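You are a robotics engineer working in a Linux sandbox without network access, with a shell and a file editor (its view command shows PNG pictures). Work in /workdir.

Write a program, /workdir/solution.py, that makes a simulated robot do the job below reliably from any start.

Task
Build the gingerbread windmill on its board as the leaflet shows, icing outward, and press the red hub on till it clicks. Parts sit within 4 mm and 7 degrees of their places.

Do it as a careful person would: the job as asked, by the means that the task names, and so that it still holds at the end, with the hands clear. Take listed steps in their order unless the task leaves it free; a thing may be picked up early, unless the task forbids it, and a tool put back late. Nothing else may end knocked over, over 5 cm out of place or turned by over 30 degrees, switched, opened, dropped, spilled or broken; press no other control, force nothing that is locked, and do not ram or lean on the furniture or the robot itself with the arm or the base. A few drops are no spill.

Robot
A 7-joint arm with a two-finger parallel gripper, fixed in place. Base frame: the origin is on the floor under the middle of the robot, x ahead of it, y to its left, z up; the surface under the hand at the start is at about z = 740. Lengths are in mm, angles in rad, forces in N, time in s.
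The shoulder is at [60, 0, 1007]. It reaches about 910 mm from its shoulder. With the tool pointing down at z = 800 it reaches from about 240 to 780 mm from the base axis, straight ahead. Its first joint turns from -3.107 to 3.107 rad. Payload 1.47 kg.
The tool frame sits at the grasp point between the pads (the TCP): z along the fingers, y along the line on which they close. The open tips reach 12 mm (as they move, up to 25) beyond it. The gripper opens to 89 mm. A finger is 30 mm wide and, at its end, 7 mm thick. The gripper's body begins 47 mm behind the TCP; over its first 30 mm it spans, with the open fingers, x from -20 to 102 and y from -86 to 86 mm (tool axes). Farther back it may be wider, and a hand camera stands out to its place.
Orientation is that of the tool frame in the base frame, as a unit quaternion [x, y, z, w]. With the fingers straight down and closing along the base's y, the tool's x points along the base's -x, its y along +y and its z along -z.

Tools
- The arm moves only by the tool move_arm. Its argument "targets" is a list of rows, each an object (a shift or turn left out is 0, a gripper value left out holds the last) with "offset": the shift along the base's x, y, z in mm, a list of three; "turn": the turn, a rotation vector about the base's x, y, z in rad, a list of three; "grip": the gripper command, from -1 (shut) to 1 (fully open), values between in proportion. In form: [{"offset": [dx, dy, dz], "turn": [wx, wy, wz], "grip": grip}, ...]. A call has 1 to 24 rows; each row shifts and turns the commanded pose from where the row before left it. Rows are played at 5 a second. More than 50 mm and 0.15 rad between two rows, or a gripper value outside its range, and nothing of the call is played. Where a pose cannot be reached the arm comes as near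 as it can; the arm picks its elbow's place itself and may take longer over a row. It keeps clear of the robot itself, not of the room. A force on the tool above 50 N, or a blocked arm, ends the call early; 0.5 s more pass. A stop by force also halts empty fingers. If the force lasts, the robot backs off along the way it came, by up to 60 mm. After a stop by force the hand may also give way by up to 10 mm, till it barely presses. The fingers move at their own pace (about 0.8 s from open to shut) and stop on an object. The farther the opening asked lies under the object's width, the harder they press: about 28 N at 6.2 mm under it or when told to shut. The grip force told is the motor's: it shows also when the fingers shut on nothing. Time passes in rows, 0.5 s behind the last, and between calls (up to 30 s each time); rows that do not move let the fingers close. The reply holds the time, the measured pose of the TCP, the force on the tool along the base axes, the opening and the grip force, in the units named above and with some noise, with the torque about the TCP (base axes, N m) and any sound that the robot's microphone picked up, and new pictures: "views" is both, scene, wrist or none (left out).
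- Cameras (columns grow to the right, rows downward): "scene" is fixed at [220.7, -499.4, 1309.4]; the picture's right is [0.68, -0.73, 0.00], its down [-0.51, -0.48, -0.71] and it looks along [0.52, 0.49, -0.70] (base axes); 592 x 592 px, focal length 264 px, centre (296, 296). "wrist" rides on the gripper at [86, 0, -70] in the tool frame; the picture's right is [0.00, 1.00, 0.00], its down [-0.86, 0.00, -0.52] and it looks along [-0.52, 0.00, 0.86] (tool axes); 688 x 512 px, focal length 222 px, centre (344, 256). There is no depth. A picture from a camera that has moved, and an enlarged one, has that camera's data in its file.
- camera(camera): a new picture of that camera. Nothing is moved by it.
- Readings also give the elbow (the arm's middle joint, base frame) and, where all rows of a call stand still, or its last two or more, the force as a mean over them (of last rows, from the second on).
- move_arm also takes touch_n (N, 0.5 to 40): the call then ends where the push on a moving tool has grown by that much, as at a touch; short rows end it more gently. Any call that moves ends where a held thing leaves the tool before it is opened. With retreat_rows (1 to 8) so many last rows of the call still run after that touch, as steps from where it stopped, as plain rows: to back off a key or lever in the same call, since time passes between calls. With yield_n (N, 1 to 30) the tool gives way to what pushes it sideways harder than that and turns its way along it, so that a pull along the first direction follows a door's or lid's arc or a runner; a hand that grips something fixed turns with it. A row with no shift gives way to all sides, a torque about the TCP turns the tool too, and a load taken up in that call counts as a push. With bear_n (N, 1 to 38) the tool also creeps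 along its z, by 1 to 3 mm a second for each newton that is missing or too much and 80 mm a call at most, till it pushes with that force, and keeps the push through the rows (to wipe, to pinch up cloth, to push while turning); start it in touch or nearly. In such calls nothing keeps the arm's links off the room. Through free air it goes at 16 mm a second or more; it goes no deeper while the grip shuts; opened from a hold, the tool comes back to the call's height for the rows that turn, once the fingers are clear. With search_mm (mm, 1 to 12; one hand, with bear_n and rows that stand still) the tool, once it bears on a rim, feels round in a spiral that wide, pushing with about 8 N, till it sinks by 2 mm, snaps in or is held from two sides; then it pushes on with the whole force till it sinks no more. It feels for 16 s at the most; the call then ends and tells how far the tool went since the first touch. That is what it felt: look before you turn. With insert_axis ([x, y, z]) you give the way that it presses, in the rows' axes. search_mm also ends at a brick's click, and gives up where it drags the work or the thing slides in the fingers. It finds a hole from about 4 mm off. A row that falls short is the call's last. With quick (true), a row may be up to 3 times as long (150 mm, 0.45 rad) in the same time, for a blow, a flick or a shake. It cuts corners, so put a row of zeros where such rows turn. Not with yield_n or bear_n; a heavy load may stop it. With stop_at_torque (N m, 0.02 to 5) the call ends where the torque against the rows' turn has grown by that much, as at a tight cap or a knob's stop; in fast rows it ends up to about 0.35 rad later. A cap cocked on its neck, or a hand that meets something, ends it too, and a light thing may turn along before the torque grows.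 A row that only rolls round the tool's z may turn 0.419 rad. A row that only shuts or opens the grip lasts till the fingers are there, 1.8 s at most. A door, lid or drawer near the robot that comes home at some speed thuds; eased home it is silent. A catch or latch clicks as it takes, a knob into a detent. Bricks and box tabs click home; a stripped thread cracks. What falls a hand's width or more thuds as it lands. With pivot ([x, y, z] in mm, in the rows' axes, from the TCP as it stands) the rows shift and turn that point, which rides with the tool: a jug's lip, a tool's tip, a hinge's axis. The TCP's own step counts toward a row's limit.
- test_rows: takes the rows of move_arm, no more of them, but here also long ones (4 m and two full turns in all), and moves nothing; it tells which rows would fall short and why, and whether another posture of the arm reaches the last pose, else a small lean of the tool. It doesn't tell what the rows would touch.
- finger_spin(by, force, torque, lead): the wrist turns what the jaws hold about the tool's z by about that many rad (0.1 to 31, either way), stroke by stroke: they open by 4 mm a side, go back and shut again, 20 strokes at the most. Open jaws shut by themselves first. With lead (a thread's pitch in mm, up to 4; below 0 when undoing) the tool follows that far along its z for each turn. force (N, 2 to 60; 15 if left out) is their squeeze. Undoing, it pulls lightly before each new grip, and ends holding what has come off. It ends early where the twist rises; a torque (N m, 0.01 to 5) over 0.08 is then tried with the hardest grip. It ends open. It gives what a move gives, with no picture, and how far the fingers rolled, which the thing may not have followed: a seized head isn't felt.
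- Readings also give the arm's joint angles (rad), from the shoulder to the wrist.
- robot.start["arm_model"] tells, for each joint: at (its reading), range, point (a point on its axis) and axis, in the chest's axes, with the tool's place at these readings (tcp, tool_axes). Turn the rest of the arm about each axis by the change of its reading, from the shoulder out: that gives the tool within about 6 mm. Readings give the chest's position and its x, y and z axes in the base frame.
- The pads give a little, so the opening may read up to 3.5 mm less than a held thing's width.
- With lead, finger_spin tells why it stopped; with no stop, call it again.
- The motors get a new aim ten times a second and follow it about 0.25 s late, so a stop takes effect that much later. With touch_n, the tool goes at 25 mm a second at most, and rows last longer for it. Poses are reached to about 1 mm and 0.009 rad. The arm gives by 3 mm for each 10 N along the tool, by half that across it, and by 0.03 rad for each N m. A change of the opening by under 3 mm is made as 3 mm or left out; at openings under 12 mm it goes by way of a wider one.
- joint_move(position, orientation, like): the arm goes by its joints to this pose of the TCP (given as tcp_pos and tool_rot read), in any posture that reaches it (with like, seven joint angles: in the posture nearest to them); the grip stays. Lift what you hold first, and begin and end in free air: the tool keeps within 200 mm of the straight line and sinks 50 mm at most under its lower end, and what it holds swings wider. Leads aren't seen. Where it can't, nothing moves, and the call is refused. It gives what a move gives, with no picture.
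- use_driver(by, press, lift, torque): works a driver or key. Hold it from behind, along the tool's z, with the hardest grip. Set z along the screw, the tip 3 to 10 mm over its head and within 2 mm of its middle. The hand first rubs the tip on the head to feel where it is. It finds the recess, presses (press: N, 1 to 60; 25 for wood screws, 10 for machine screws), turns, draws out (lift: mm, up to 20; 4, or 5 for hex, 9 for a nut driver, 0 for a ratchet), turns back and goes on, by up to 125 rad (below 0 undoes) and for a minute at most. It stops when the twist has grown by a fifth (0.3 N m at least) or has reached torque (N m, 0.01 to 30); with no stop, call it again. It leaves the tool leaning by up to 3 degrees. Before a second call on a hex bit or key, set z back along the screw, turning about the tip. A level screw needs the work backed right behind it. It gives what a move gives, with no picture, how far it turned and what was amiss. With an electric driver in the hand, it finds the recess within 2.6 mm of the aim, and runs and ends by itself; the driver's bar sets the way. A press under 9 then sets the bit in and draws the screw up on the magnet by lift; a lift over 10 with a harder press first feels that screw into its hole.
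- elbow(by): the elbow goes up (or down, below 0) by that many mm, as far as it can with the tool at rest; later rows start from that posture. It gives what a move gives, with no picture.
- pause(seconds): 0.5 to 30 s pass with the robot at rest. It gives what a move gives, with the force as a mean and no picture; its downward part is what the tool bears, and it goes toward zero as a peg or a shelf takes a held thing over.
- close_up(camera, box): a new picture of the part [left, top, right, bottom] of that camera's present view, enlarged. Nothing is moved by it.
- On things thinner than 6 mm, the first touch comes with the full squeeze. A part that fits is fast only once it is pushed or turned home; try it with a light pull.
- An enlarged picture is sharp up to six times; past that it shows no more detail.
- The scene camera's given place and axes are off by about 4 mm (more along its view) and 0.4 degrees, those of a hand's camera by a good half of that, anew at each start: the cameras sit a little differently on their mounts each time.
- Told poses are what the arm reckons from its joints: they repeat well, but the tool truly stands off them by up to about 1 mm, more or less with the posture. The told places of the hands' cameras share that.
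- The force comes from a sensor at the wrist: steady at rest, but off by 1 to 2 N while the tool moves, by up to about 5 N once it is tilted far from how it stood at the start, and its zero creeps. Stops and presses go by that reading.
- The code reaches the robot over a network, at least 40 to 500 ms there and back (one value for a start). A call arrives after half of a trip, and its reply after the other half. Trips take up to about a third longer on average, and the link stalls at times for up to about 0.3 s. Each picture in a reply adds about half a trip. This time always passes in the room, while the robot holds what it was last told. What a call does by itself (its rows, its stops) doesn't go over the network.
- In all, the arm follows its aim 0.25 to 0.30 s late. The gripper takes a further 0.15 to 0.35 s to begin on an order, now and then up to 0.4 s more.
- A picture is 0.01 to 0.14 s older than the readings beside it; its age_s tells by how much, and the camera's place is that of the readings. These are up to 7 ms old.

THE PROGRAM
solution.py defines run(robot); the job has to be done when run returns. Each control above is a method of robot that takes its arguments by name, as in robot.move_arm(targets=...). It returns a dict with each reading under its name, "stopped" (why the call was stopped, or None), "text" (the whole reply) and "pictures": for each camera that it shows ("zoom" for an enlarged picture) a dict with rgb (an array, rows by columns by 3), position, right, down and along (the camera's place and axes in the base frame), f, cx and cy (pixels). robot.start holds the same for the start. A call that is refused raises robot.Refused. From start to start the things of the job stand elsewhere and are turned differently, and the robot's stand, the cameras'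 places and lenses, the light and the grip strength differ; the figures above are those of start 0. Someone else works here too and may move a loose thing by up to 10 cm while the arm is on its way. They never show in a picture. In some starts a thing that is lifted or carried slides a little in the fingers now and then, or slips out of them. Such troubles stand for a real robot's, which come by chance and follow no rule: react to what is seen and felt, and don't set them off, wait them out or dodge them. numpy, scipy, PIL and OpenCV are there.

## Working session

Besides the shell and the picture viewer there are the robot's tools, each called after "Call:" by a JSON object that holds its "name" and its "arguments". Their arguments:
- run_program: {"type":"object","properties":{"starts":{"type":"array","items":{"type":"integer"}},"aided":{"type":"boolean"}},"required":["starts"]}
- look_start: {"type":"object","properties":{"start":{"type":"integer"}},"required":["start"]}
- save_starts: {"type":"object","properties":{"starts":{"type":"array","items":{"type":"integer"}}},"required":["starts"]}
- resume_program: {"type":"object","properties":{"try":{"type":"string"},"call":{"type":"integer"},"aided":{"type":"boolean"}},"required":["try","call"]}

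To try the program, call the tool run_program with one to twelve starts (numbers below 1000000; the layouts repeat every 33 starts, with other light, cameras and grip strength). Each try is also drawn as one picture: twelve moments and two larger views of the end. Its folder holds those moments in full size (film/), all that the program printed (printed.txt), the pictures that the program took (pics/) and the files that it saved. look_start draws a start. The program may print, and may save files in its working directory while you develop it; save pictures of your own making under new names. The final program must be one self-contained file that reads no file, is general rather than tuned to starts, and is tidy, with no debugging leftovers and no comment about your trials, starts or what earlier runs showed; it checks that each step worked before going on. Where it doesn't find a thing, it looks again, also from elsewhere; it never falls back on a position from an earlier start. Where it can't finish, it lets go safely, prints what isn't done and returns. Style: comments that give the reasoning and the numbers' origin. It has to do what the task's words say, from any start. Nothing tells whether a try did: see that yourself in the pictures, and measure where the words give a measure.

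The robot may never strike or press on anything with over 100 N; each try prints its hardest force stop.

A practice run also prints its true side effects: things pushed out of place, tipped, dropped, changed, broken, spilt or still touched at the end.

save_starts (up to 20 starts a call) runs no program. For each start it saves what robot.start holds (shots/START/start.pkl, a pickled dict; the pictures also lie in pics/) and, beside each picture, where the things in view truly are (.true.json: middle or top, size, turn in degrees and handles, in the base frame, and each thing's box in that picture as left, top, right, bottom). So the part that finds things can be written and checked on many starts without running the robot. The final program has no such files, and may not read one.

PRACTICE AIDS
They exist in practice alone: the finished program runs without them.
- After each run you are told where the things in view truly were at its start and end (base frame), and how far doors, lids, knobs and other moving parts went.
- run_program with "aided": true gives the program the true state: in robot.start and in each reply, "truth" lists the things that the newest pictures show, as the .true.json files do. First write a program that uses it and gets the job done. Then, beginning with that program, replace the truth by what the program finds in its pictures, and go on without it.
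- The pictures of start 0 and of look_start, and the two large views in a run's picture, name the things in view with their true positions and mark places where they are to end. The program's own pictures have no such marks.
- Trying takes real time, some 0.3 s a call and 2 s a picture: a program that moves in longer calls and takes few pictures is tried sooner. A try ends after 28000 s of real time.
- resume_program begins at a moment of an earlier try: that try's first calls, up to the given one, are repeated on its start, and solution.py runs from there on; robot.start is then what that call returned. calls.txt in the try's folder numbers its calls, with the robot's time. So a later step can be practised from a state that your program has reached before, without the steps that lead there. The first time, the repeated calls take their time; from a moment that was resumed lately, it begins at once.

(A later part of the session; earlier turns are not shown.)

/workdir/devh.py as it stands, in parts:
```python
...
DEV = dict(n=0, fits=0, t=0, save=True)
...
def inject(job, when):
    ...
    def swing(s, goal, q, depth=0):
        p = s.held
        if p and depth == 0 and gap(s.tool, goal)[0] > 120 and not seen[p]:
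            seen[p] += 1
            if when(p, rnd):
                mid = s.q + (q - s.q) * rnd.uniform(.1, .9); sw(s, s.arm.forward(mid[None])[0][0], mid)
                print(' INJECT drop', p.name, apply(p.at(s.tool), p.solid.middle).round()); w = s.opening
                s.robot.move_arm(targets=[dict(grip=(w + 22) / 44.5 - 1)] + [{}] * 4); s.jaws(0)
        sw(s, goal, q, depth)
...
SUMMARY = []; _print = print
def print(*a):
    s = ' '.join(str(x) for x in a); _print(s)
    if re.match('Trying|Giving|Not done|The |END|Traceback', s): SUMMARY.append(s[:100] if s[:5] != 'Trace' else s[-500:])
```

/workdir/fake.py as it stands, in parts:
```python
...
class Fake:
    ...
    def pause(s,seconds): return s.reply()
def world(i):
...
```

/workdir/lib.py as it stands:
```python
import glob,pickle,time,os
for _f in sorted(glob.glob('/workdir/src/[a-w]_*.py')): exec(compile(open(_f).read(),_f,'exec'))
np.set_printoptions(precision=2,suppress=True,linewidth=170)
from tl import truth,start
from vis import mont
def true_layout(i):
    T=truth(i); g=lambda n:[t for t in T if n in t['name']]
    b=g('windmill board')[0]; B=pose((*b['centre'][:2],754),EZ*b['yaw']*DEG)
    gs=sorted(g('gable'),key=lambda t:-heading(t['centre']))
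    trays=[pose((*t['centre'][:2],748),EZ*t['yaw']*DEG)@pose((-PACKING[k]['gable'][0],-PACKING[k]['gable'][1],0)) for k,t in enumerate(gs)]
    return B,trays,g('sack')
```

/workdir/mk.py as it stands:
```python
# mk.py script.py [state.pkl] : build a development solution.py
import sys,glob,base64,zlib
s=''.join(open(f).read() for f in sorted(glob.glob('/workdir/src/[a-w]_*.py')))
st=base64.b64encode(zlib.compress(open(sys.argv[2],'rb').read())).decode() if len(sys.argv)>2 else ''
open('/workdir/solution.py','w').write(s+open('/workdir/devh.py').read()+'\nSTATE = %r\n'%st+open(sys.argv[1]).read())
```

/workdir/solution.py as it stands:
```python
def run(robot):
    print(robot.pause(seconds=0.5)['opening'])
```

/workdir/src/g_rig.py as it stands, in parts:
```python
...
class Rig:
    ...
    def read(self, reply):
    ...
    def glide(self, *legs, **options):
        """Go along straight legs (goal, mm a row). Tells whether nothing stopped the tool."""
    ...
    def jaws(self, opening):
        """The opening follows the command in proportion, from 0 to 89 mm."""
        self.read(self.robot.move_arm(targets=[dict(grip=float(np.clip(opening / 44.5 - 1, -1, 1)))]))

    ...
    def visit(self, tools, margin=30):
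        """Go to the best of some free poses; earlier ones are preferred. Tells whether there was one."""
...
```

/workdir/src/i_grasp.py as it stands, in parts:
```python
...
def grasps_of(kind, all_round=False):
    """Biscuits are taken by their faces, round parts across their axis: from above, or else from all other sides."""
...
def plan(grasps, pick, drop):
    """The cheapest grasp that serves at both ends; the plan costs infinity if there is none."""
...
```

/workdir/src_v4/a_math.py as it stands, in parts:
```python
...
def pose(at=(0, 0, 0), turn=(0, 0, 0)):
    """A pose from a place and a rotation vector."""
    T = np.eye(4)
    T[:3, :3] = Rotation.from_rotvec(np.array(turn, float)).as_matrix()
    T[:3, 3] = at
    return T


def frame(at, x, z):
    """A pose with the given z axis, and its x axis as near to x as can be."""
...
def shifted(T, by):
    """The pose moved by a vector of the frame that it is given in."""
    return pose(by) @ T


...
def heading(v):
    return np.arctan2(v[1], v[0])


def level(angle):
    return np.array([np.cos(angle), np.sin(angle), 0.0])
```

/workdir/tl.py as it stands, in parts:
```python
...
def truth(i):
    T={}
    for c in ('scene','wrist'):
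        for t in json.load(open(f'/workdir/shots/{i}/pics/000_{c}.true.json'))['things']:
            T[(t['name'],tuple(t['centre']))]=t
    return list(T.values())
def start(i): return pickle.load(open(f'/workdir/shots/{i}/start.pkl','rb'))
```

```bash
cd /workdir; cat > t19.py <<'E'
from fake import *
for i in map(int,sys.argv[1:]):
    job=world(i); rig=job.rig; out=[]
    for part in job.survey.parts:
        if part.name not in GROOVES or np.linalg.norm(part.at()[:2,3]-rig.arm.shoulder[:2])<640: continue
        ok=None
        for lean in (0,2,4,6,9,12):
            for all_round in (False,True):
                G=grasps_of(part.name,all_round)
                end=End(rig,[Berth(0,part.at()@pose(turn=EX*s*lean*DEG),30*(part.at()@pose(turn=EX*s*lean*DEG))[:3,2]) for s in ((1,-1) if lean else (1,))],[part])
                w=plan(G,end,end)
                if w.grasp: ok=(lean,all_round,w.cost); break
            if ok: break
        if not ok or ok[0] or ok[1]: out.append('%s r%.0f %s'%(part.name,np.linalg.norm(part.at()[:2,3]-rig.arm.shoulder[:2]),ok and '%d %s %.1f'%ok))
    print(i,out,flush=True)
E
(python3 t19.py $(seq 0 2 32) > /tmp/a.txt &  python3 t19.py $(seq 1 2 31) > /tmp/b.txt; wait); cat /tmp/a.txt /tmp/b.txt | grep -v "\[\]"; sed -n 1,144p src/f_arm.py | sed -n 1,110p
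```

```text
8 ['gable r824 4 False 2.2']

# ------------------------------------------------------------- hand and arm

def reach_of_tips(opening):
    """How far the tips stand beyond the TCP: the fingers swing outward and back as they open."""
    return float(np.interp(opening, (20, 45, 70, 89), (25, 23.5, 18, 12)))


@functools.lru_cache(maxsize=None)
def hand_boxes(opening):
    """The hand as boxes (pose in the tool frame, half sizes): four for the tips, six links, then the body."""
    def box(x, y, z):
        low, high = np.sort([x, y, z], 1).T
        return pose((low + high) / 2), (high - low) / 2

    def link(a, b, half_width):
        a, b = np.r_[0, a], np.r_[0, b]
        return frame((a + b) / 2, EX, b - a), np.array([half_width, 7, np.linalg.norm(b - a) / 2 + 5])

    inner, tip = opening / 2, reach_of_tips(opening)
    boxes = [box((-15, 15), (side * inner, side * (inner + 7)), (tip - 38, tip)) for side in (1, -1)]
    boxes += [box((-8, 8), (side * inner, side * (inner + 13.5)), (tip - 40, tip - 8)) for side in (1, -1)]
    for side in (1, -1):
        knuckle = (side * (inner + 11), tip - 45)
        boxes += [link(knuckle, (side * (inner + 40), tip - 68), 8), link(knuckle, (side * 14, -58), 14),
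                  link((side * (inner + 40), tip - 68), (side * 40, -78), 8)]
    boxes += [box((-21, 27), (-51, 51), (-85, -47)), box((-25, 30), (-50, 50), (-120, -85)),
              box((-39, 39), (-26, 26), (-215, -100)), box((-28, 28), (-42, 42), (-215, -100)),
              box((-58, -20), (-16, 16), (-120, -78)), box((30, 80), (-10, 10), (-130, -90)),
              box((68, 108), (-24, 24), (-105, -61))]
    return np.array([T for T, _ in boxes]), np.array([half for _, half in boxes])


@functools.lru_cache(maxsize=None)
def hand_solid(opening, whole):
    """The hand as it hides things; its own camera sees no more than the fingers and the body's front."""
    solid = Solid()
    for T, half in list(zip(*hand_boxes(opening)))[:None if whole else 11]:
        solid.box(*np.c_[-half, half], "hand", T)
    return solid.done()


def box_distance(places, halves, points):
    """The least distance from any of the points to any of the boxes; below 0 inside."""
    if len(points) == 0:
        return np.inf
    beyond = np.abs((points - places[:, None, :3, 3]) @ places[:, :3, :3]) - halves[:, None]
    return float(np.min(np.linalg.norm(np.maximum(beyond, 0), axis=-1) + np.minimum(beyond.max(-1), 0)))


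def clearance(solid, place, points):
    """The same for the box round a solid."""
    return box_distance((place @ pose(solid.middle))[None], (solid.high - solid.low)[None] / 2, points)


class Arm:
    """The arm's kinematics, for many postures at once."""

    MARGIN = 0.12       # rad that are kept from the joints' limits
    STRETCH = 0.50      # the least bend of the elbow joint; the arm is fully stretched at about 0.39
    LEAN_BACK = -0.60   # the upper arm leans back no farther: no camera shows what stands behind the robot

    def __init__(self, start):
        model, chest = start["arm_model"], frame(start["chest position"], *np.array(start["chest axes"])[[0, 2]])
        self.at = np.array(model["at"])
        self.low, self.high = (np.array(model["range"]) + (self.MARGIN, -self.MARGIN)).T
        self.low[[1, 3]] = self.LEAN_BACK, self.STRETCH
        self.points, self.axes = apply(chest, model["point"]), unit(model["axis"]) @ chest[:3, :3].T
        self.tool = chest @ frame(model["tcp"], *np.array(model["tool_axes"])[[0, 2]])
        self.cross = np.cross(np.eye(3), self.axes[:, None])
        self.shoulder = self.points[0]

    def forward(self, q):
        """The tool's pose, and a point and the direction of each joint's axis."""
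        angle = (q - self.at)[..., None, None]
        turns = np.eye(3) + np.sin(angle) * self.cross + (1 - np.cos(angle)) * (self.cross @ self.cross)
        T = np.tile(np.eye(4), (len(q), 1, 1))
        points, axes = np.empty((2, len(q), 7, 3))
        for k, point in enumerate(self.points):
            R = T[:, :3, :3]
            points[:, k], axes[:, k] = R @ point + T[:, :3, 3], R @ self.axes[k]
            T[:, :3, :3] = R @ turns[:, k]
            T[:, :3, 3] = points[:, k] - T[:, :3, :3] @ point
        return T @ self.tool, points, axes

    def chain(self, q):
        """The line through the links: shoulder, elbow, wrist, and across to the tool's axis."""
        T, joints, _ = self.forward(q)
        return np.concatenate([joints[:, [1, 3, 5]], T[:, None, :3, 3] - 245 * T[:, None, :3, 2]], 1)

    def solid(self, q):
        solid, line = Solid(), self.chain(q[None])[0]
        for a, b in zip(line, line[1:]):
            length = np.linalg.norm(b - a)
            solid.lathe([(0, -35), (55, -35), (55, length + 35), (0, length + 35)], frame(a, (1, 2, 3), b - a), "hand", 8)
        return solid.done()

    def follow(self, goals, q, rounds=30):
        """Postures near q that reach the goals, and which of them do (damped least squares)."""
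        q, busy = np.clip(q, self.low, self.high), np.arange(len(q))
        for _ in range(rounds):
            T, points, axes = self.forward(q[busy])
            turn = Rotation.from_matrix(goals[busy, :3, :3] @ T[:, :3, :3].transpose(0, 2, 1)).as_rotvec()
            error = np.c_[(goals[busy, :3, 3] - T[:, :3, 3]) / 300, turn]
            size = np.linalg.norm(error, axis=1)
            J = np.concatenate([np.cross(axes, T[:, None, :3, 3] - points) / 300, axes], 2)
            pull = (J @ error[..., None])[..., 0]
            J[((q[busy] <= self.low) & (pull < 0)) | ((q[busy] >= self.high) & (pull > 0))] = 0
            damping = np.eye(6) * (1e-4 + 0.05 * size ** 2)[:, None, None]
            step = (J @ np.linalg.solve(J.transpose(0, 2, 1) @ J + damping, error[..., None]))[..., 0]
```

```bash
cd /workdir; for d in runs/03[3-6]_*; do echo "# $d"; sed -n '/== sack/,$p' $d/printed.txt | grep -E "take sack|wedge|Trying|left |TOUCH|found at|put " | sed -E 's/ q \[.*//; s/cost [0-9.]+ //; s/ +/ /g; s/Trying again: the sack //; s/move_arm //; s/stopped in row/r/' | cut -c1-75 | head -24 | tr '\n' '|' ; echo; done | cut -c1-1300
```

```text
# runs/033_start4

# runs/034_start10
 take sack g 0.94 at [ 3.86 0. 35.72] depth 30 tilt 40| #685 F [-3. 0.5 0.9] open 26.0 r 18: TOUCH|Trying again: the fingers met something on their way to the sack| take sack g 0.94 at [ 3.86 0. 35.72] depth 30 tilt 39| #727 F [-2.8 0.3 1.8] open 25.2 r 17: TOUCH|Trying again: the fingers met something on their way to the sack| take sack g 0.94 at [ 3.86 0. 35.72] depth 30 tilt 41| #749 F [-2.2 1.4 -2.8] open 24.8 r 17: TOUCH|Trying again: the fingers met something on their way to the sack| take sack g 0.94 at [ 3.86 0. 35.72] depth 30 tilt 42| #771 F [-2.2 1.5 -2.5] open 24.8 r 17: TOUCH|Trying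 again: the fingers met something on their way to the sack| take sack g 0.94 at [ 3.86 0. 35.72] depth 30 tilt 42| #793 F [-2.1 1.4 -2.8] open 22.4 r 18: TOUCH|Trying again: the fingers met something on their way to the sack| take sack g 0.94 at [ 3.86 0. 35.72] depth 30 tilt 41| #835 F [-2.8 1.6 -1.5] open 24.4 r 17: TOUCH|Trying again: the fingers met something on their way to the sack| take sack g 0.94 at [ 3.86 0. 35.72] depth 30 tilt 42| #857 F [-2.2 1.3 -2.5] open 24.8 r 17: TOUCH|Trying again: the fingers met something on their way to the sack| take sack g 0.94 at [ 3.86 0. 35.72] depth 30 tilt 42| #879 F [-2.1 1.4 -2.8] open 24.8 r 19: TOUCH|Trying again: the fingers met something 
# runs/034_start11

# runs/034_start13
 take sack g 0.46 at [ 2. 0. 34.72] depth 30 tilt 20| #700 F [-0.4 -0.7 0.6] open 25.9 r 22: TOUCH|Trying again: the fingers met something on their way to the sack| take sack g 0.46 at [ 2. 0. 34.72] depth 30 tilt 21| #722 F [-0.2 -0.7 0.3] open 25.6 r 22: TOUCH|Trying again: the fingers met something on their way to the sack| take sack g 0.46 at [ 2. 0. 34.72] depth 30 tilt 9| #744 F [ 0.2 -0.4 -0.5] open 24.8 r 19: TOUCH|Trying again: the fingers met something on their way to the sack| take sack g 0.46 at [ 2. 0. 34.72] depth 30 tilt 10| #766 F [ 0.2 -0.2 -0.6] open 24.8 r 22: TOUCH|Trying again: the fingers met something on their way to the sack| take sack g 0.46 at [ 2. 0. 34.72] depth 30 tilt 20| #788 F [ 0.1 0.2 -0.2] open 25.6 r 19: TOUCH|Trying again: the fingers met something on their way to the sack| take sack g 0.46 at [ 2. 0. 34.72] depth 30 tilt 9| #810 F [ 0.3 0. -0.1] open 24.5 r 21: TOUCH|Trying again: the fingers met something on their way to the sack| take sack g 0.46 at [ 2. 0. 34.72] depth 30 tilt 9| #832 F [ 0.5 -0.2 -0.3] open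 24.8 r 20: TOUCH|Trying again: the fingers met something on their way to the sack| take sack g 0.46 at [ 2. 0. 34.72] depth 30 tilt 8| #854 F [ 0.4 0.3 -0.3] open 24.5 r 19: TOUCH|Trying again: the fingers met something on their way to
# runs/034_start6
 take sack g 1.12 at [ 5.79 0. 38.01] depth 27 tilt 39| #631 F [0.5 0.4 0.6] open 25.5 r 21: TOUCH|Trying again: the fingers met something on their way to the sack| take sack g 1.12 at [ 5.79 0. 38.01] depth 27 tilt 40| #654 F [0.6 0.6 1.2] open 24.8 r 20: TOUCH|Trying again: the fingers met something on their way to the sack| take sack g 1.12 at [ 5.79 0. 38.01] depth 27 tilt 40| #677 F [0.2 0.7 1. ] open 25.2 r 20: TOUCH|Trying again: the fingers met something on their way to the sack| take sack g 1.12 at [ 5.79 0. 38.01] depth 27 tilt 40| #700 F [0.4 0.4 1.1] open 24.5 r 17: TOUCH|Trying again: the fingers met something on their way to the sack| take sack g 1.12 at [ 5.79 0. 38.01] depth 27 tilt 40| #723 F [0.3 0.6 0.6] open 24.5 r 17: TOUCH|Trying again: the fingers met something on their way to the sack| take sack g 1.12 at [ 5.79 0. 38.01] depth 27 tilt 40| #746 F [0.1 0.1 1. ] open 24.5 r 18: TOUCH|Trying again: the fingers met something on their way to the sack| take sack g 1.12 at [ 5.79 0. 38.01] depth 27 tilt 40| #769 F [0. 0.3 0.7] open 24.5 r 18: TOUCH|Trying again: the fingers met something on their way to the sack| take sack g 1.12 at [ 5.79 0. 38.01] depth 27 tilt 40| #792 F [0.4 0.5 2.2] open 24.0 r 20: TOUCH|Trying again: the fingers met something on their way t
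# runs/035_start13
 take sack g 0.94 at [ 3.86 0. 35.72] depth 30 tilt 40| put left sack tilt 40|may have slid in the fingers|is no longer in the fingers| take sack g 0.94 at [ 3.86 0. 35.72] depth 30 tilt 40| put left sack tilt 40| left -1.5 open 25.9| take sack g 0.34 at [ 1.02 0. 34.56] depth 29 tilt 10| put right sack tilt 10| left -1.2 open 26.8|BUILT left sack [-0.3 0.6 0.1] 0; right sack [0.7 0.6 0. ] 0|may have slid in the fingers|is no longer in the fingers|
# runs/035_start20

# runs/035_start6
 take sack g 0.94 at [ 3.86 0. 35.72] depth 30 tilt 40| put right sack tilt 40| left -0.8 open 26.5|== left sack at call 82 t 152| take sack g 0.71 at [ 3.02 0. 37.54] depth 27 tilt 20| #92 F [0.3 0.3 0.6] open 26.8 r 5: TOUCH|Trying again: the fingers met something on their way to the sack|== left sack at call 107 t 199| take sack g 0.62 at [ 2.93 0. 35.07] depth 30 tilt 30| put left sack tilt 30| left -0.7 open 26.5|BUILT right sack [-0.5 -0.8 -0.1] 0; left sack [-0.4 0.7 0. ] 0|Trying again: the fingers met something on their way to the sack|
# runs/035_start9
 take sack g 0.34 at [ 1.02 0. 34.56] depth 29 tilt 10| put right sack tilt 10|may have slid in the fingers| left -0.9 open 26.4|== left sack at call 112 t 267| take sack g 1.46 at [13.83 0. 31.08] depth 24 tilt 22|is not where it was seen|may have slid in the fingers|is not where it was seen|
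# runs/036_start35
 take sack w28 g 0.46 at [ 2. 0. 34.72] depth 30 tilt 19| #667 F [-0.3 -0.1 0. ] open 26.4 r 5: TOUCH| wedge short 7.6 open 26.4 grip 1.8|Trying again: the fingers met something on their way to the sack| found at [ 47. 529. 768.] y [-0.07 1. 0.01] z [-0.01 -0.01 1. ] tray| take sack w28 g 0.46 at [ 2. 0. 34.72] depth 30 tilt 19| wedge short 1.5 open 26.4 grip 0.2| put right sack tilt 20| left -1.0 open 26.4|is not seen where it was set down| found at [572. 342. 774.] y [ 0.94 -0.34 0.01] z [-0.01 -0. 1. ] board|== left sack at call 723 t 1418| take sack w28 g 0.46 at [ 2. 0. 34.72] depth 30 tilt 20| wedge short 1.1 open 27.5 grip 2.6| #733 F [ 0. -0.6 -0.6] open 25.9 r 5: the held thing left the tool; the co|slipped out of the fingers| found at [289. 296. 760.] y [ 0.52 -0.85 -0. ] z [-0. -0. 1.] None|== left sack at call 748 t 1488| take sack w28 g 0.46 at [ 2. 0. 34.72] depth 30 tilt 20| wedge short 1.4 open 25.9 grip 1.1| put left sack tilt 20| left -0.1 open 25.9|BUILT right wall [ 0.9 0.6 -0.2] 0; left wall [0.6 0.3 0.3] 0; front gable |Trying again: the point may have slid in the fingers|
# runs/036_start41

# runs/036_start55

# runs/036_start58
 take sack w28 g 0.46 at [ 2. 0. 34.72] depth 30 tilt 19| wedge short 1.8 open 26.3 grip 1.5| put right sack tilt 20| left -0.2 open 26.3|== left sack at call 741 t 1362| take sack w28 g 0.46 at [ 2. 0. 34.72] depth 30 tilt 20| wedge short 0.9 open 26.0 grip 0.4| put left sack tilt 20|may have slid in the fingers|is no longer in the fingers| found at [116. 551. 762.] y [-0.14 0.79 0.6 ] z [-0.98 -0.19 0.03] tray|== left sack at call 794 t 1494| take sack w28 g 0.76 at [12.42 0. 34.12] depth 27 tilt 69|Trying again: the arm cannot make a move (it found no way there; nothing mo| found at [116. 551. 762.] y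 [-0.14 0.76 0.63] z [-0.98 -0.19 0.02] tray|== left sack at call 808 t 1540| take sack w28 g 1.01 at [17.12 0. 32.41] depth 27 tilt 70|Trying again: the arm cannot make a move (it found no way there; nothing mo| found at [116. 551. 761.] y [-0.14 0.78 0.61] z [-0.98 -0.19 0.02] tray|== left sack at call 823 t 1587| take sack w28 g 0.76 at [12.42 0. 34.12] depth 27 tilt 69|Trying again: the arm cannot make a move (it found no way there; nothing mo| found at [116. 551. 761.] y [-0.13 0.76 0.63] z [-0.98 -0.19 0.02] tray|== left sack at call 837 t 1634|
```

```bash
cd /workdir; python3 - <<'E'
from lib import *
for i in (0,1,3,4,7):
    print(i,[ (np.round(t['centre']),t.get('size'),t.get('tilt')) for t in truth(i) if 'sack' in t['name']])
print([t for t in truth(0) if 'sack' in t['name']][0])
E
cat tl.py; cat s5.py
```

```text
0 [(array([680., 412., 759.]), [28.0, 28.0, 38.0], 0), (array([255., 220., 759.]), [28.0, 28.0, 38.0], 0)]
1 [(array([ 20., 558., 767.]), [28.0, 28.0, 38.0], 0), (array([ 31., 645., 767.]), [28.0, 28.0, 38.0], 0)]
3 [(array([-77., 703., 759.]), [28.0, 28.0, 38.0], 0), (array([ 72., 803., 767.]), [28.0, 28.0, 38.0], 0)]
4 [(array([107., 388., 759.]), [28.0, 28.0, 38.0], 0), (array([266., 411., 767.]), [28.0, 28.0, 38.0], 0)]
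7 [(array([459., 370., 767.]), [28.0, 28.0, 38.0], 0), (array([370., 143., 759.]), [28.0, 28.0, 38.0], 0)]
{'name': 'marzipan sack', 'centre': [680.0, 412.0, 759.0], 'size': [28.0, 28.0, 38.0], 'yaw': -41.0, 'tilt': 0, 'foot_top_z': [740.0, 778.0]}
import json,pickle,numpy as np
def truth(i):
    T={}
    for c in ('scene','wrist'):
        for t in json.load(open(f'/workdir/shots/{i}/pics/000_{c}.true.json'))['things']:
            T[(t['name'],tuple(t['centre']))]=t
    return list(T.values())
def start(i): return pickle.load(open(f'/workdir/shots/{i}/start.pkl','rb'))
def script(job, whole):
    global grasps_of
    job.survey.begin()
    g0 = grasps_of
    if DEV['start']['pictures']['scene']['rgb'].sum() % 2 or True:
        G = [g for g in g0('sack') if g.cost > 0]
        steep = [g for g in G if tl(g.pose) > 35]
        def gg(kind):
            DEV['k'] = len(job.built)
            return steep if DEV['k'] == 0 and job.survey.parts[-1].at()[2, 2] > 0.9 and job.survey.parts[-2].at()[2, 2] > 0.9 else G
        grasps_of = gg
    job.gather_sacks(2)
    for k in range(5):
        seats = [s for s in STEPS[-1] if s.name not in job.built]
        if seats: job.carry(seats)
    job.withdraw()
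```

```bash
cd /workdir; cat > s6.py <<'E'
def script(job, whole):
    rig = job.rig; rb = rig.robot; DEV['save'] = False
    S = [t for t in rb.start['truth'] if 'sack' in t['name']]
    S = min(S, key=lambda t: np.linalg.norm(t['centre'][:2])); c = np.array(S['centre'], float); foot = c - 19 * EZ
    mode, sets = {255: ('wedge', (26.6, 26.1, 25.6, 25.6, 26.1)), 370: ('close', (27.5, 27, 26.5, 26, 25.5)), 107: ('wedge', (25.1, 25.1, 25.1, 24.6, 24.6))}[min((255, 370, 107), key=lambda x: abs(x - c[0]))]
    goal = frame(foot + EZ * (6 + 24.5), -level(heading(c)), -EZ)
    rig.jaws(45); rig.visit([shifted(goal, 60 * EZ)], 10)
    def series(n):
        out = []
        for _ in range(n):
            rig.read(rb.pause(seconds=0.5)); out.append('%.1f/%.1f' % (rig.opening, rig.grip))
        return ' '.join(out)
    def width():
        r = rb.close_up(camera='wrist', box=[258, 130, 430, 258]); p = r['pictures']['zoom']; im = p['rgb'].astype(float)
        m = (im[..., 0] - im[..., 2] > 0.22 * im[..., 0]) & (im[..., 0] > 50)
        n, lab, st, _ = cv2.connectedComponentsWithStats(m.astype(np.uint8)); k = 1 + st[1:, 4].argmax()
        w = np.sort((lab == k).sum(1))[-12:].mean()
        return 'w %.1f px size %s' % (w, [(t['size'], t['centre']) for t in r.get('truth', []) if 'sack' in t['name'] and abs(t['centre'][0] - c[0]) < 30])
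    rig.glide((shifted(goal, 27 * EZ), 6), (goal, 3)); series(1); _print('start', width())
    for w in sets:
        if mode == 'wedge':
            rig.glide((shifted(goal, 27 * EZ), 6)); rig.jaws(w); a = series(1)
            rig.glide((shifted(goal, 18 * EZ), 1.5), (goal, 0.65), touch_n=9)
        else:
            rig.jaws(w + 3.5); a = series(1); rig.jaws(w)
        b = '%.1f/%.1f short %.1f' % (rig.opening, rig.grip, rig.tool[2, 3] - goal[2, 3]); s = series(4); w1 = width()
        rig.glide((shifted(goal, 30 * EZ), 4)); up = series(3); w2 = width()
        rig.glide((shifted(goal, 0.5 * EZ), 3)); rig.jaws(45); rig.glide((goal, 3)); series(2)
        _print(mode, w, 'before', a, '| at', b, s, w1[:10], '| up', up, w2[:10], '| after', width())
    rig.glide((shifted(goal, 80 * EZ), 8))
    SUMMARY.append(' ' * 2600)
E
python3 mk.py s6.py
```

```text
(no output)
```

Call:
{"name": "run_program", "arguments": {"starts": [0,7,4], "aided": true}}

```text
start 0: the program ran to its end; ended at 11 s after 9 calls; force stops 0; side effects: none; picture: runs/038_start0/film.png
truly, at the start (base frame, mm): iced windmill board middle [455.0, 43.0, 750.0], turned 91.0 degrees; gingerbread wall middle [473.0, 494.0, 798.0], turned -90.0 degrees; gingerbread gable middle [557.0, 508.0, 823.0], turned -90.0 degrees; gingerbread roof middle [473.0, 344.0, 785.0], turned -90.0 degrees; forked gingerbread tree middle [387.0, 519.0, 784.0], turned -90.0 degrees; pointed gingerbread tree middle [388.0, 419.0, 794.0], turned -90.0 degrees; gingerbread fence middle [388.0, 319.0, 769.0], turned -90.0 degrees; marzipan sack middle [680.0, 412.0, 759.0], turned -41.0 degrees; gingerbread wall middle [610.0, -320.0, 798.0], turned -114.0 degrees; gingerbread gable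 middle [546.0, -461.0, 823.0], turned -114.0 degrees; gingerbread roof middle [469.0, -426.0, 785.0], turned -114.0 degrees; forked gingerbread tree middle [530.0, -290.0, 784.0], turned -114.0 degrees; pointed gingerbread tree middle [383.0, -410.0, 794.0], turned -114.0 degrees; gingerbread fence middle [314.0, -367.0, 769.0], turned -114.0 degrees; marzipan sack middle [255.0, 220.0, 759.0], turned -117.0 degrees; gingerbread sail cross middle [558.0, 342.0, 822.0], turned -90.0 degrees
truly, at the end (base frame, mm): iced windmill board middle [455.0, 43.0, 750.0], turned 91.0 degrees; gingerbread wall middle [473.0, 494.0, 798.0], turned -90.0 degrees; gingerbread gable middle [557.0, 508.0, 823.0], turned -90.0 degrees; gingerbread roof middle [473.0, 344.0, 785.0], turned -90.0 degrees; forked gingerbread tree middle [387.0, 519.0, 784.0], turned -90.0 degrees; pointed gingerbread tree middle [388.0, 419.0, 794.0], turned -90.0 degrees; gingerbread fence middle [388.0, 319.0, 769.0], turned -90.0 degrees; marzipan sack middle [680.0, 412.0, 759.0], turned -41.0 degrees; gingerbread wall middle [610.0, -320.0, 798.0], turned -114.0 degrees; gingerbread gable middle [546.0, -461.0, 823.0], turned -114.0 degrees; gingerbread roof middle [469.0, -426.0, 785.0], turned -114.0 degrees; forked gingerbread tree middle [530.0, -290.0, 784.0], turned -114.0 degrees; pointed gingerbread tree middle [383.0, -410.0, 794.0], turned -114.0 degrees; gingerbread fence middle [314.0, -367.0, 769.0], turned -114.0 degrees; marzipan sack middle [255.0, 220.0, 759.0], turned -117.0 degrees; gingerbread sail cross middle [558.0, 342.0, 822.0], turned -90.0 degrees
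e "solution.py", line 2462, in script
    rig.glide((shifted(goal, 27 * EZ), 6), (goal, 3)); series(1); _print('start', width())
  File "solution.py", line 2459, in width
    n, lab, st, _ = cv2.connectedComponentsWithStats(m.astype(np.uint8)); k = 1 + st[1:, 4].argmax()
ValueError: attempt to get argmax of an empty sequence

END call 9 t 9.9

start 7: the program ran to its end; ended at 11 s after 9 calls; force stops 0; side effects: none; picture: runs/038_start7/film.png
truly, at the start (base frame, mm): iced windmill board middle [515.0, 45.0, 750.0], turned -90.0 degrees; gingerbread wall middle [595.0, 462.0, 798.0], turned -83.0 degrees; gingerbread gable middle [678.0, 485.0, 823.0], turned -83.0 degrees; gingerbread roof middle [613.0, 313.0, 785.0], turned -83.0 degrees; forked gingerbread tree middle [508.0, 477.0, 784.0], turned -83.0 degrees; pointed gingerbread tree middle [520.0, 378.0, 794.0], turned -83.0 degrees; gingerbread fence middle [531.0, 279.0, 769.0], turned -83.0 degrees; marzipan sack middle [459.0, 370.0, 767.0], turned -124.0 degrees; gingerbread wall middle [643.0, -210.0, 798.0], turned -63.0 degrees; gingerbread gable middle [714.0, -347.0, 823.0], turned -63.0 degrees; gingerbread roof middle [639.0, -386.0, 785.0], turned -63.0 degrees; forked gingerbread tree middle [570.0, -253.0, 784.0], turned -63.0 degrees; pointed gingerbread tree middle [573.0, -443.0, 794.0], turned -63.0 degrees; gingerbread fence middle [497.0, -471.0, 769.0], turned -63.0 degrees; marzipan sack middle [370.0, 143.0, 759.0], turned 7.0 degrees; gingerbread sail cross middle [698.0, 320.0, 822.0], turned -83.0 degrees
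truly, at the end (base frame, mm): iced windmill board middle [515.0, 45.0, 750.0], turned -90.0 degrees; gingerbread wall middle [595.0, 462.0, 798.0], turned -83.0 degrees; gingerbread gable middle [678.0, 485.0, 823.0], turned -83.0 degrees; gingerbread roof middle [613.0, 313.0, 785.0], turned -83.0 degrees; forked gingerbread tree middle [508.0, 477.0, 784.0], turned -83.0 degrees; pointed gingerbread tree middle [520.0, 378.0, 794.0], turned -83.0 degrees; gingerbread fence middle [531.0, 279.0, 769.0], turned -83.0 degrees; gingerbread wall middle [643.0, -210.0, 798.0], turned -63.0 degrees; gingerbread gable middle [714.0, -347.0, 823.0], turned -63.0 degrees; gingerbread roof middle [639.0, -386.0, 785.0], turned -63.0 degrees; forked gingerbread tree middle [570.0, -253.0, 784.0], turned -63.0 degrees; pointed gingerbread tree middle [573.0, -443.0, 794.0], turned -63.0 degrees; gingerbread fence middle [497.0, -471.0, 769.0], turned -63.0 degrees; marzipan sack middle [370.0, 143.0, 759.0], turned 7.0 degrees; gingerbread sail cross middle [698.0, 320.0, 822.0], turned -83.0 degrees; liquorice axle middle [447.0, -272.0, 766.0], turned -63.0 degrees
e "solution.py", line 2462, in script
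    rig.glide((shifted(goal, 27 * EZ), 6), (goal, 3)); series(1); _print('start', width())
  File "solution.py", line 2459, in width
    n, lab, st, _ = cv2.connectedComponentsWithStats(m.astype(np.uint8)); k = 1 + st[1:, 4].argmax()
ValueError: attempt to get argmax of an empty sequence

END call 9 t 10.4

start 4: the program ran to its end; ended at 15 s after 10 calls; force stops 0; side effects: none; picture: runs/038_start4/film.png
truly, at the start (base frame, mm): iced windmill board middle [492.0, 255.0, 750.0], turned -44.0 degrees; gingerbread wall middle [251.0, 589.0, 798.0], turned -40.0 degrees; gingerbread gable middle [296.0, 662.0, 823.0], turned -40.0 degrees; gingerbread roof middle [365.0, 492.0, 785.0], turned -40.0 degrees; forked gingerbread tree middle [177.0, 541.0, 784.0], turned -40.0 degrees; pointed gingerbread tree middle [253.0, 476.0, 794.0], turned -40.0 degrees; gingerbread fence middle [329.0, 411.0, 769.0], turned -40.0 degrees; marzipan sack middle [107.0, 388.0, 759.0], turned -27.0 degrees; gingerbread wall middle [761.0, 141.0, 798.0], turned -43.0 degrees; gingerbread gable middle [875.0, 36.0, 823.0], turned -43.0 degrees; gingerbread roof middle [817.0, -27.0, 785.0], turned -43.0 degrees; forked gingerbread tree middle [707.0, 75.0, 784.0], turned -43.0 degrees; pointed gingerbread tree middle [774.0, -103.0, 794.0], turned -43.0 degrees; gingerbread fence middle [713.0, -155.0, 769.0], turned -43.0 degrees; marzipan sack middle [266.0, 411.0, 767.0], turned 149.0 degrees; gingerbread sail cross middle [422.0, 555.0, 822.0], turned -40.0 degrees
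truly, at the end (base frame, mm): iced windmill board middle [492.0, 255.0, 750.0], turned -44.0 degrees; gingerbread wall middle [251.0, 589.0, 798.0], turned -40.0 degrees; gingerbread gable middle [296.0, 662.0, 823.0], turned -40.0 degrees; gingerbread roof middle [365.0, 492.0, 785.0], turned -40.0 degrees; forked gingerbread tree middle [177.0, 541.0, 784.0], turned -40.0 degrees; pointed gingerbread tree middle [253.0, 476.0, 794.0], turned -40.0 degrees; gingerbread fence middle [329.0, 411.0, 769.0], turned -40.0 degrees; marzipan sack middle [107.0, 388.0, 759.0], turned -27.0 degrees; gingerbread wall middle [761.0, 141.0, 798.0], turned -43.0 degrees; gingerbread gable middle [875.0, 36.0, 823.0], turned -43.0 degrees; gingerbread roof middle [817.0, -27.0, 785.0], turned -43.0 degrees; forked gingerbread tree middle [707.0, 75.0, 784.0], turned -43.0 degrees; pointed gingerbread tree middle [774.0, -103.0, 794.0], turned -43.0 degrees; gingerbread fence middle [713.0, -155.0, 769.0], turned -43.0 degrees; marzipan sack middle [266.0, 411.0, 767.0], turned 149.0 degrees; gingerbread sail cross middle [422.0, 555.0, 822.0], turned -40.0 degrees
e "solution.py", line 2462, in script
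    rig.glide((shifted(goal, 27 * EZ), 6), (goal, 3)); series(1); _print('start', width())
  File "solution.py", line 2459, in width
    n, lab, st, _ = cv2.connectedComponentsWithStats(m.astype(np.uint8)); k = 1 + st[1:, 4].argmax()
ValueError: attempt to get argmax of an empty sequence

END call 10 t 14.6
```

```bash
cd /workdir; sed -i "s/box=\[258, 130, 430, 258\]/box=[258, 230, 430, 358]/" s6.py; python3 mk.py s6.py
```

```text
(no output)
```

Call:
{"name": "run_program", "arguments": {"starts": [0,7,4], "aided": true}}

```text
start 0: the program ran to its end; ended at 168 s after 111 calls; force stops 0; side effects: none; picture: runs/039_start0/film.png
truly, at the start (base frame, mm): iced windmill board middle [455.0, 43.0, 750.0], turned 91.0 degrees; gingerbread wall middle [473.0, 494.0, 798.0], turned -90.0 degrees; gingerbread gable middle [557.0, 508.0, 823.0], turned -90.0 degrees; gingerbread roof middle [473.0, 344.0, 785.0], turned -90.0 degrees; forked gingerbread tree middle [387.0, 519.0, 784.0], turned -90.0 degrees; pointed gingerbread tree middle [388.0, 419.0, 794.0], turned -90.0 degrees; gingerbread fence middle [388.0, 319.0, 769.0], turned -90.0 degrees; marzipan sack middle [680.0, 412.0, 759.0], turned -41.0 degrees; gingerbread wall middle [610.0, -320.0, 798.0], turned -114.0 degrees; gingerbread gable middle [546.0, -461.0, 823.0], turned -114.0 degrees; gingerbread roof middle [469.0, -426.0, 785.0], turned -114.0 degrees; forked gingerbread tree middle [530.0, -290.0, 784.0], turned -114.0 degrees; pointed gingerbread tree middle [383.0, -410.0, 794.0], turned -114.0 degrees; gingerbread fence middle [314.0, -367.0, 769.0], turned -114.0 degrees; marzipan sack middle [255.0, 220.0, 759.0], turned -117.0 degrees; gingerbread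 sail cross middle [558.0, 342.0, 822.0], turned -90.0 degrees
truly, at the end (base frame, mm): iced windmill board middle [455.0, 43.0, 750.0], turned 91.0 degrees; gingerbread wall middle [473.0, 494.0, 798.0], turned -90.0 degrees; gingerbread gable middle [557.0, 508.0, 823.0], turned -90.0 degrees; gingerbread roof middle [473.0, 344.0, 785.0], turned -90.0 degrees; forked gingerbread tree middle [387.0, 519.0, 784.0], turned -90.0 degrees; pointed gingerbread tree middle [388.0, 419.0, 794.0], turned -90.0 degrees; gingerbread fence middle [388.0, 319.0, 769.0], turned -90.0 degrees; marzipan sack middle [680.0, 412.0, 759.0], turned -41.0 degrees; gingerbread wall middle [610.0, -320.0, 798.0], turned -114.0 degrees; gingerbread gable middle [546.0, -461.0, 823.0], turned -114.0 degrees; gingerbread roof middle [469.0, -426.0, 785.0], turned -114.0 degrees; forked gingerbread tree middle [530.0, -290.0, 784.0], turned -114.0 degrees; pointed gingerbread tree middle [383.0, -410.0, 794.0], turned -114.0 degrees; gingerbread fence middle [314.0, -367.0, 769.0], turned -114.0 degrees; marzipan sack middle [255.0, 221.0, 759.0], turned -112.0 degrees; gingerbread sail cross middle [558.0, 342.0, 822.0], turned -90.0 degrees
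                                                                                                                                                                                                                                                                                                                                                                                                                                                                                                                                                                                                                                                                                                                                                                                                                                                                                                                                                                                                                                                                                                                                                                                                                                                                                                                                                                                                                                                                                                                                                                                                                                                                                                                                                                                                                                                                                                                                                                                                                                                                                                                                                                                                                                                                                                                                                                                                                                                                                                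                                                                             
END call 111 t 168.4

start 7: the program ran to its end; ended at 127 s after 101 calls; force stops 0; side effects: none; picture: runs/039_start7/film.png
truly, at the start (base frame, mm): iced windmill board middle [515.0, 45.0, 750.0], turned -90.0 degrees; gingerbread wall middle [595.0, 462.0, 798.0], turned -83.0 degrees; gingerbread gable middle [678.0, 485.0, 823.0], turned -83.0 degrees; gingerbread roof middle [613.0, 313.0, 785.0], turned -83.0 degrees; forked gingerbread tree middle [508.0, 477.0, 784.0], turned -83.0 degrees; pointed gingerbread tree middle [520.0, 378.0, 794.0], turned -83.0 degrees; gingerbread fence middle [531.0, 279.0, 769.0], turned -83.0 degrees; marzipan sack middle [459.0, 370.0, 767.0], turned -124.0 degrees; gingerbread wall middle [643.0, -210.0, 798.0], turned -63.0 degrees; gingerbread gable middle [714.0, -347.0, 823.0], turned -63.0 degrees; gingerbread roof middle [639.0, -386.0, 785.0], turned -63.0 degrees; forked gingerbread tree middle [570.0, -253.0, 784.0], turned -63.0 degrees; pointed gingerbread tree middle [573.0, -443.0, 794.0], turned -63.0 degrees; gingerbread fence middle [497.0, -471.0, 769.0], turned -63.0 degrees; marzipan sack middle [370.0, 143.0, 759.0], turned 7.0 degrees; gingerbread sail cross middle [698.0, 320.0, 822.0], turned -83.0 degrees
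truly, at the end (base frame, mm): iced windmill board middle [515.0, 45.0, 750.0], turned -90.0 degrees; gingerbread wall middle [595.0, 462.0, 798.0], turned -83.0 degrees; gingerbread gable middle [678.0, 485.0, 823.0], turned -83.0 degrees; gingerbread roof middle [613.0, 313.0, 785.0], turned -83.0 degrees; forked gingerbread tree middle [508.0, 477.0, 784.0], turned -83.0 degrees; pointed gingerbread tree middle [520.0, 378.0, 794.0], turned -83.0 degrees; gingerbread fence middle [531.0, 279.0, 769.0], turned -83.0 degrees; marzipan sack middle [459.0, 370.0, 767.0], turned -124.0 degrees; gingerbread wall middle [643.0, -210.0, 798.0], turned -63.0 degrees; gingerbread gable middle [714.0, -347.0, 823.0], turned -63.0 degrees; gingerbread roof middle [639.0, -386.0, 785.0], turned -63.0 degrees; forked gingerbread tree middle [570.0, -253.0, 784.0], turned -63.0 degrees; pointed gingerbread tree middle [573.0, -443.0, 794.0], turned -63.0 degrees; gingerbread fence middle [497.0, -471.0, 769.0], turned -63.0 degrees; marzipan sack middle [369.0, 143.0, 759.0], turned 12.0 degrees; gingerbread sail cross middle [698.0, 320.0, 822.0], turned -83.0 degrees
                                                                                                                                                                                                                                                                                                                                                                                                                                                                                                                                                                                                                                                                                                                                                                                                                                                                                                                                                                                                                                                                                                                                                                                                                                                                   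                                                                                                                                                                                                                                                                                                                                                                                                                                                                                                                                                                                                                                                                                                                                                                                                                                                                                                                                                                                                                                                                                                                                                                                                                                                                                                          
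END call 101 t 126.7

start 4: the program ran to its end; ended at 157 s after 111 calls; force stops 0; side effects: gm sack0 broken; picture: runs/039_start4/film.png
truly, at the start (base frame, mm): iced windmill board middle [492.0, 255.0, 750.0], turned -44.0 degrees; gingerbread wall middle [251.0, 589.0, 798.0], turned -40.0 degrees; gingerbread gable middle [296.0, 662.0, 823.0], turned -40.0 degrees; gingerbread roof middle [365.0, 492.0, 785.0], turned -40.0 degrees; forked gingerbread tree middle [177.0, 541.0, 784.0], turned -40.0 degrees; pointed gingerbread tree middle [253.0, 476.0, 794.0], turned -40.0 degrees; gingerbread fence middle [329.0, 411.0, 769.0], turned -40.0 degrees; marzipan sack middle [107.0, 388.0, 759.0], turned -27.0 degrees; gingerbread wall middle [761.0, 141.0, 798.0], turned -43.0 degrees; gingerbread gable middle [875.0, 36.0, 823.0], turned -43.0 degrees; gingerbread roof middle [817.0, -27.0, 785.0], turned -43.0 degrees; forked gingerbread tree middle [707.0, 75.0, 784.0], turned -43.0 degrees; pointed gingerbread tree middle [774.0, -103.0, 794.0], turned -43.0 degrees; gingerbread fence middle [713.0, -155.0, 769.0], turned -43.0 degrees; marzipan sack middle [266.0, 411.0, 767.0], turned 149.0 degrees; gingerbread sail cross middle [422.0, 555.0, 822.0], turned -40.0 degrees
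truly, at the end (base frame, mm): iced windmill board middle [492.0, 255.0, 750.0], turned -44.0 degrees; gingerbread wall middle [251.0, 589.0, 798.0], turned -40.0 degrees; gingerbread gable middle [296.0, 662.0, 823.0], turned -40.0 degrees; gingerbread roof middle [365.0, 492.0, 785.0], turned -40.0 degrees; forked gingerbread tree middle [177.0, 541.0, 784.0], turned -40.0 degrees; pointed gingerbread tree middle [253.0, 476.0, 794.0], turned -40.0 degrees; gingerbread fence middle [329.0, 411.0, 769.0], turned -40.0 degrees; marzipan sack middle [106.0, 388.0, 759.0], turned -25.0 degrees; gingerbread wall middle [761.0, 141.0, 798.0], turned -43.0 degrees; gingerbread gable middle [875.0, 36.0, 823.0], turned -43.0 degrees; gingerbread roof middle [817.0, -27.0, 785.0], turned -43.0 degrees; forked gingerbread tree middle [707.0, 75.0, 784.0], turned -43.0 degrees; pointed gingerbread tree middle [774.0, -103.0, 794.0], turned -43.0 degrees; gingerbread fence middle [713.0, -155.0, 769.0], turned -43.0 degrees; marzipan sack middle [266.0, 411.0, 767.0], turned 149.0 degrees; gingerbread sail cross middle [422.0, 555.0, 822.0], turned -40.0 degrees
                                                                                                                                                                                                                                                                                                                                                                                                                                                                                                                                                                                                                                                                                                                                                                                                                                                                                                                                                                                                                                                                                                                                                                                                                                                                        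                                                                                                                                                                                                                                                                                                                                                                                                                                                                                                                                                                                                                                                                                                                                                                                                                                                                                                                                                                                                                                                                                                                                                                                                                                                                                                     
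END call 111 t 156.5
```

```bash
cd /workdir; for d in runs/039*; do echo $d; grep -E "^(start|wedge|close|   #)" $d/printed.txt | cut -c1-260; done
```

```text
runs/039_start0
start w 211.5 px size [([28.0, 28.0, 38.0], [255.0, 220.0, 759.0])]
wedge 26.6 before 26.6/0.1 | at 27.4/0.5 short 1.4 27.4/0.3 27.4/1.0 27.4/0.8 27.4/0.9 w 201.3 px | up 27.4/0.9 27.4/0.3 27.4/1.0 w 185.0 px | after w 209.7 px size [([28.0, 28.0, 38.0], [255.0, 219.0, 759.0])]
wedge 26.1 before 25.9/0.0 | at 26.3/1.5 short 1.5 26.3/1.4 26.3/0.5 26.3/0.9 26.3/0.5 w 199.1 px | up 26.3/1.0 26.3/0.8 26.3/0.7 w 182.7 px | after w 210.2 px size [([28.0, 28.0, 38.0], [255.0, 219.0, 759.0])]
wedge 25.6 before 25.5/0.1 | at 25.9/1.0 short 1.6 25.9/1.4 25.9/1.4 25.9/1.3 25.9/1.6 w 191.1 px | up 25.9/0.8 25.9/1.2 25.9/0.9 w 194.2 px | after w 211.9 px size [([28.0, 28.0, 38.0], [254.0, 220.0, 759.0])]
   #73 move_arm F [-0.7  0.  -0.2] open 35.5 stopped in row 2: the held thing left the tool; the commanded pose is now the measured one
   #84 move_arm F [-0.3  0.4  4.2] open 25.9 None
wedge 25.6 before 25.9/0.2 | at 35.5/0.1 short 6.0 25.5/1.6 25.5/1.3 25.5/1.2 25.5/1.5 w 169.5 px | up 25.5/1.4 25.5/1.4 25.5/1.1 w 173.7 px | after w 209.1 px size [([28.0, 28.0, 38.0], [255.0, 219.0, 759.0])]
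wedge 26.1 before 25.5/0.0 | at 26.3/1.1 short 2.2 26.3/1.0 26.3/1.3 26.3/0.7 26.3/1.9 w 194.7 px | up 26.3/1.2 26.3/0.8 26.3/1.0 w 177.8 px | after w 209.2 px size [([28.0, 28.0, 38.0], [255.0, 221.0, 759.0])]
runs/039_start4
start w 352.6 px size [([28.0, 28.0, 38.0], [107.0, 388.0, 759.0])]
   #10 move_arm F [ 0.2 -0.2  0.2] open 25.6 stopped in row 24: TOUCH
wedge 25.1 before 25.3/0.1 | at 25.6/0.9 short 9.5 25.6/0.1 25.6/0.2 25.6/0.0 25.6/0.0 w 219.6 px | up 25.6/0.0 25.6/0.1 25.6/0.1 w 217.1 px | after w 344.8 px size [([28.0, 28.0, 38.0], [106.0, 387.0, 759.0])]
wedge 25.1 before 25.6/0.1 | at 25.6/0.1 short 0.9 25.6/0.2 25.6/0.0 25.6/0.1 25.6/0.0 w 214.7 px | up 25.6/0.1 25.6/0.1 25.6/0.0 w 216.9 px | after w 348.2 px size [([28.0, 28.0, 38.0], [106.0, 387.0, 759.0])]
wedge 25.1 before 25.6/0.0 | at 25.6/0.0 short 1.2 25.6/0.0 25.6/0.0 25.6/0.0 25.6/0.1 w 215.4 px | up 25.6/0.1 25.6/0.1 25.6/0.0 w 155.2 px | after w 365.7 px size [([28.0, 28.0, 38.0], [107.0, 387.0, 759.0])]
wedge 24.6 before 24.3/0.0 | at 24.8/1.3 short 1.2 24.8/0.9 24.8/1.0 24.8/0.2 24.8/0.8 w 212.4 px | up 24.8/0.5 24.8/0.7 24.8/1.3 w 207.9 px | after w 352.8 px size [([28.0, 28.0, 38.0], [107.0, 387.0, 759.0])]
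wedge 24.6 before 24.8/0.1 | at 25.3/0.6 short 1.5 25.3/0.9 25.3/0.9 25.3/0.7 25.3/0.7 w 211.2 px | up 25.3/1.5 25.3/0.6 25.3/0.8 w 213.2 px | after w 333.7 px size [([28.0, 28.0, 38.0], [106.0, 388.0, 759.0])]
runs/039_start7
start w 211.3 px size [([28.0, 28.0, 38.0], [370.0, 143.0, 759.0])]
close 27.5 before 31.2/0.2 | at 27.5/0.9 short 0.5 27.5/0.6 27.5/0.3 27.5/0.7 27.5/0.3 w 177.2 px | up 27.5/0.9 27.5/0.9 27.5/0.4 w 175.1 px | after w 211.2 px size [([28.0, 28.0, 38.0], [369.0, 143.0, 759.0])]
close 27 before 30.4/0.1 | at 26.9/0.7 short 0.5 26.9/0.8 26.9/0.7 26.9/1.2 26.9/1.4 w 172.0 px | up 26.9/0.5 26.9/1.7 26.9/1.1 w 169.8 px | after w 212.1 px size [([28.0, 28.0, 38.0], [369.0, 142.0, 759.0])]
close 26.5 before 30.1/0.0 | at 25.6/2.4 short -0.2 25.9/1.7 25.9/2.2 25.9/1.6 25.9/2.0 w 172.5 px | up 25.9/1.9 25.9/2.0 25.9/1.9 w 162.4 px | after w 212.2 px size [([28.0, 28.0, 38.0], [370.0, 142.0, 759.0])]
close 26 before 29.6/0.0 | at 26.4/1.2 short -0.3 26.4/0.7 26.4/1.2 26.4/1.1 26.4/2.0 w 174.9 px | up 26.4/1.3 26.4/1.8 26.4/1.2 w 168.2 px | after w 212.3 px size [([28.0, 28.0, 38.0], [370.0, 142.0, 759.0])]
close 25.5 before 29.1/0.0 | at 25.9/1.5 short -0.2 25.9/1.8 25.9/1.4 25.9/1.2 25.9/1.5 w 171.6 px | up 25.9/1.5 25.9/1.6 25.9/1.4 w 165.6 px | after w 211.5 px size [([28.0, 28.0, 38.0], [369.0, 143.0, 759.0])]
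```

```bash
cd /workdir; for d in runs/02[2-9]_* runs/03[0-3]_*; do n=$(grep -c -i "sack" $d/printed.txt); s=$(grep -n "sack" $d/solution.py | grep -i -E "jaws|open|27|25" | grep -v "profile\|lathe\|pinches\|range" | head -2 | cut -c1-150 | tr '\n' '|'); t=$(grep -c "take sack" $d/printed.txt); echo "$d $n $t $s"; done | awk '$2>0' | cut -c1-250; cat s3.py | head -40
```

```text
runs/022_start0 3 1 1164:    return [("sack", patch((-6, 6), (-6, 6), 16, 3), 1), ("sack", rim(27, 27, 16), -1)]|1227:    if kind == "sack":|
runs/023_start1 8 1 1164:    return [("sack", patch((-6, 6), (-6, 6), 16, 3), 1), ("sack", rim(27, 27, 16), -1)]|1227:    if kind == "sack":|
runs/023_start4 17 2 1164:    return [("sack", patch((-6, 6), (-6, 6), 16, 3), 1), ("sack", rim(27, 27, 16), -1)]|1227:    if kind == "sack":|
runs/024_start4 60 3 627:    """The board has its origin in the middle of its top; the sacks' rings lie toward -y, its front."""|1767:        rig.jaws(grasp.width - 3.5 if part.name == "sack" else 0)|
runs/028_start5 331 12 625:def make_sack():|627:                         FLAT, "sack", 20)|
runs/028_start7 184 6 625:def make_sack():|627:                         FLAT, "sack", 20)|
def script(job):
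    job.build(STEPS[:4])
    DEV['all'] = True
    job.build(STEPS[:5])
```

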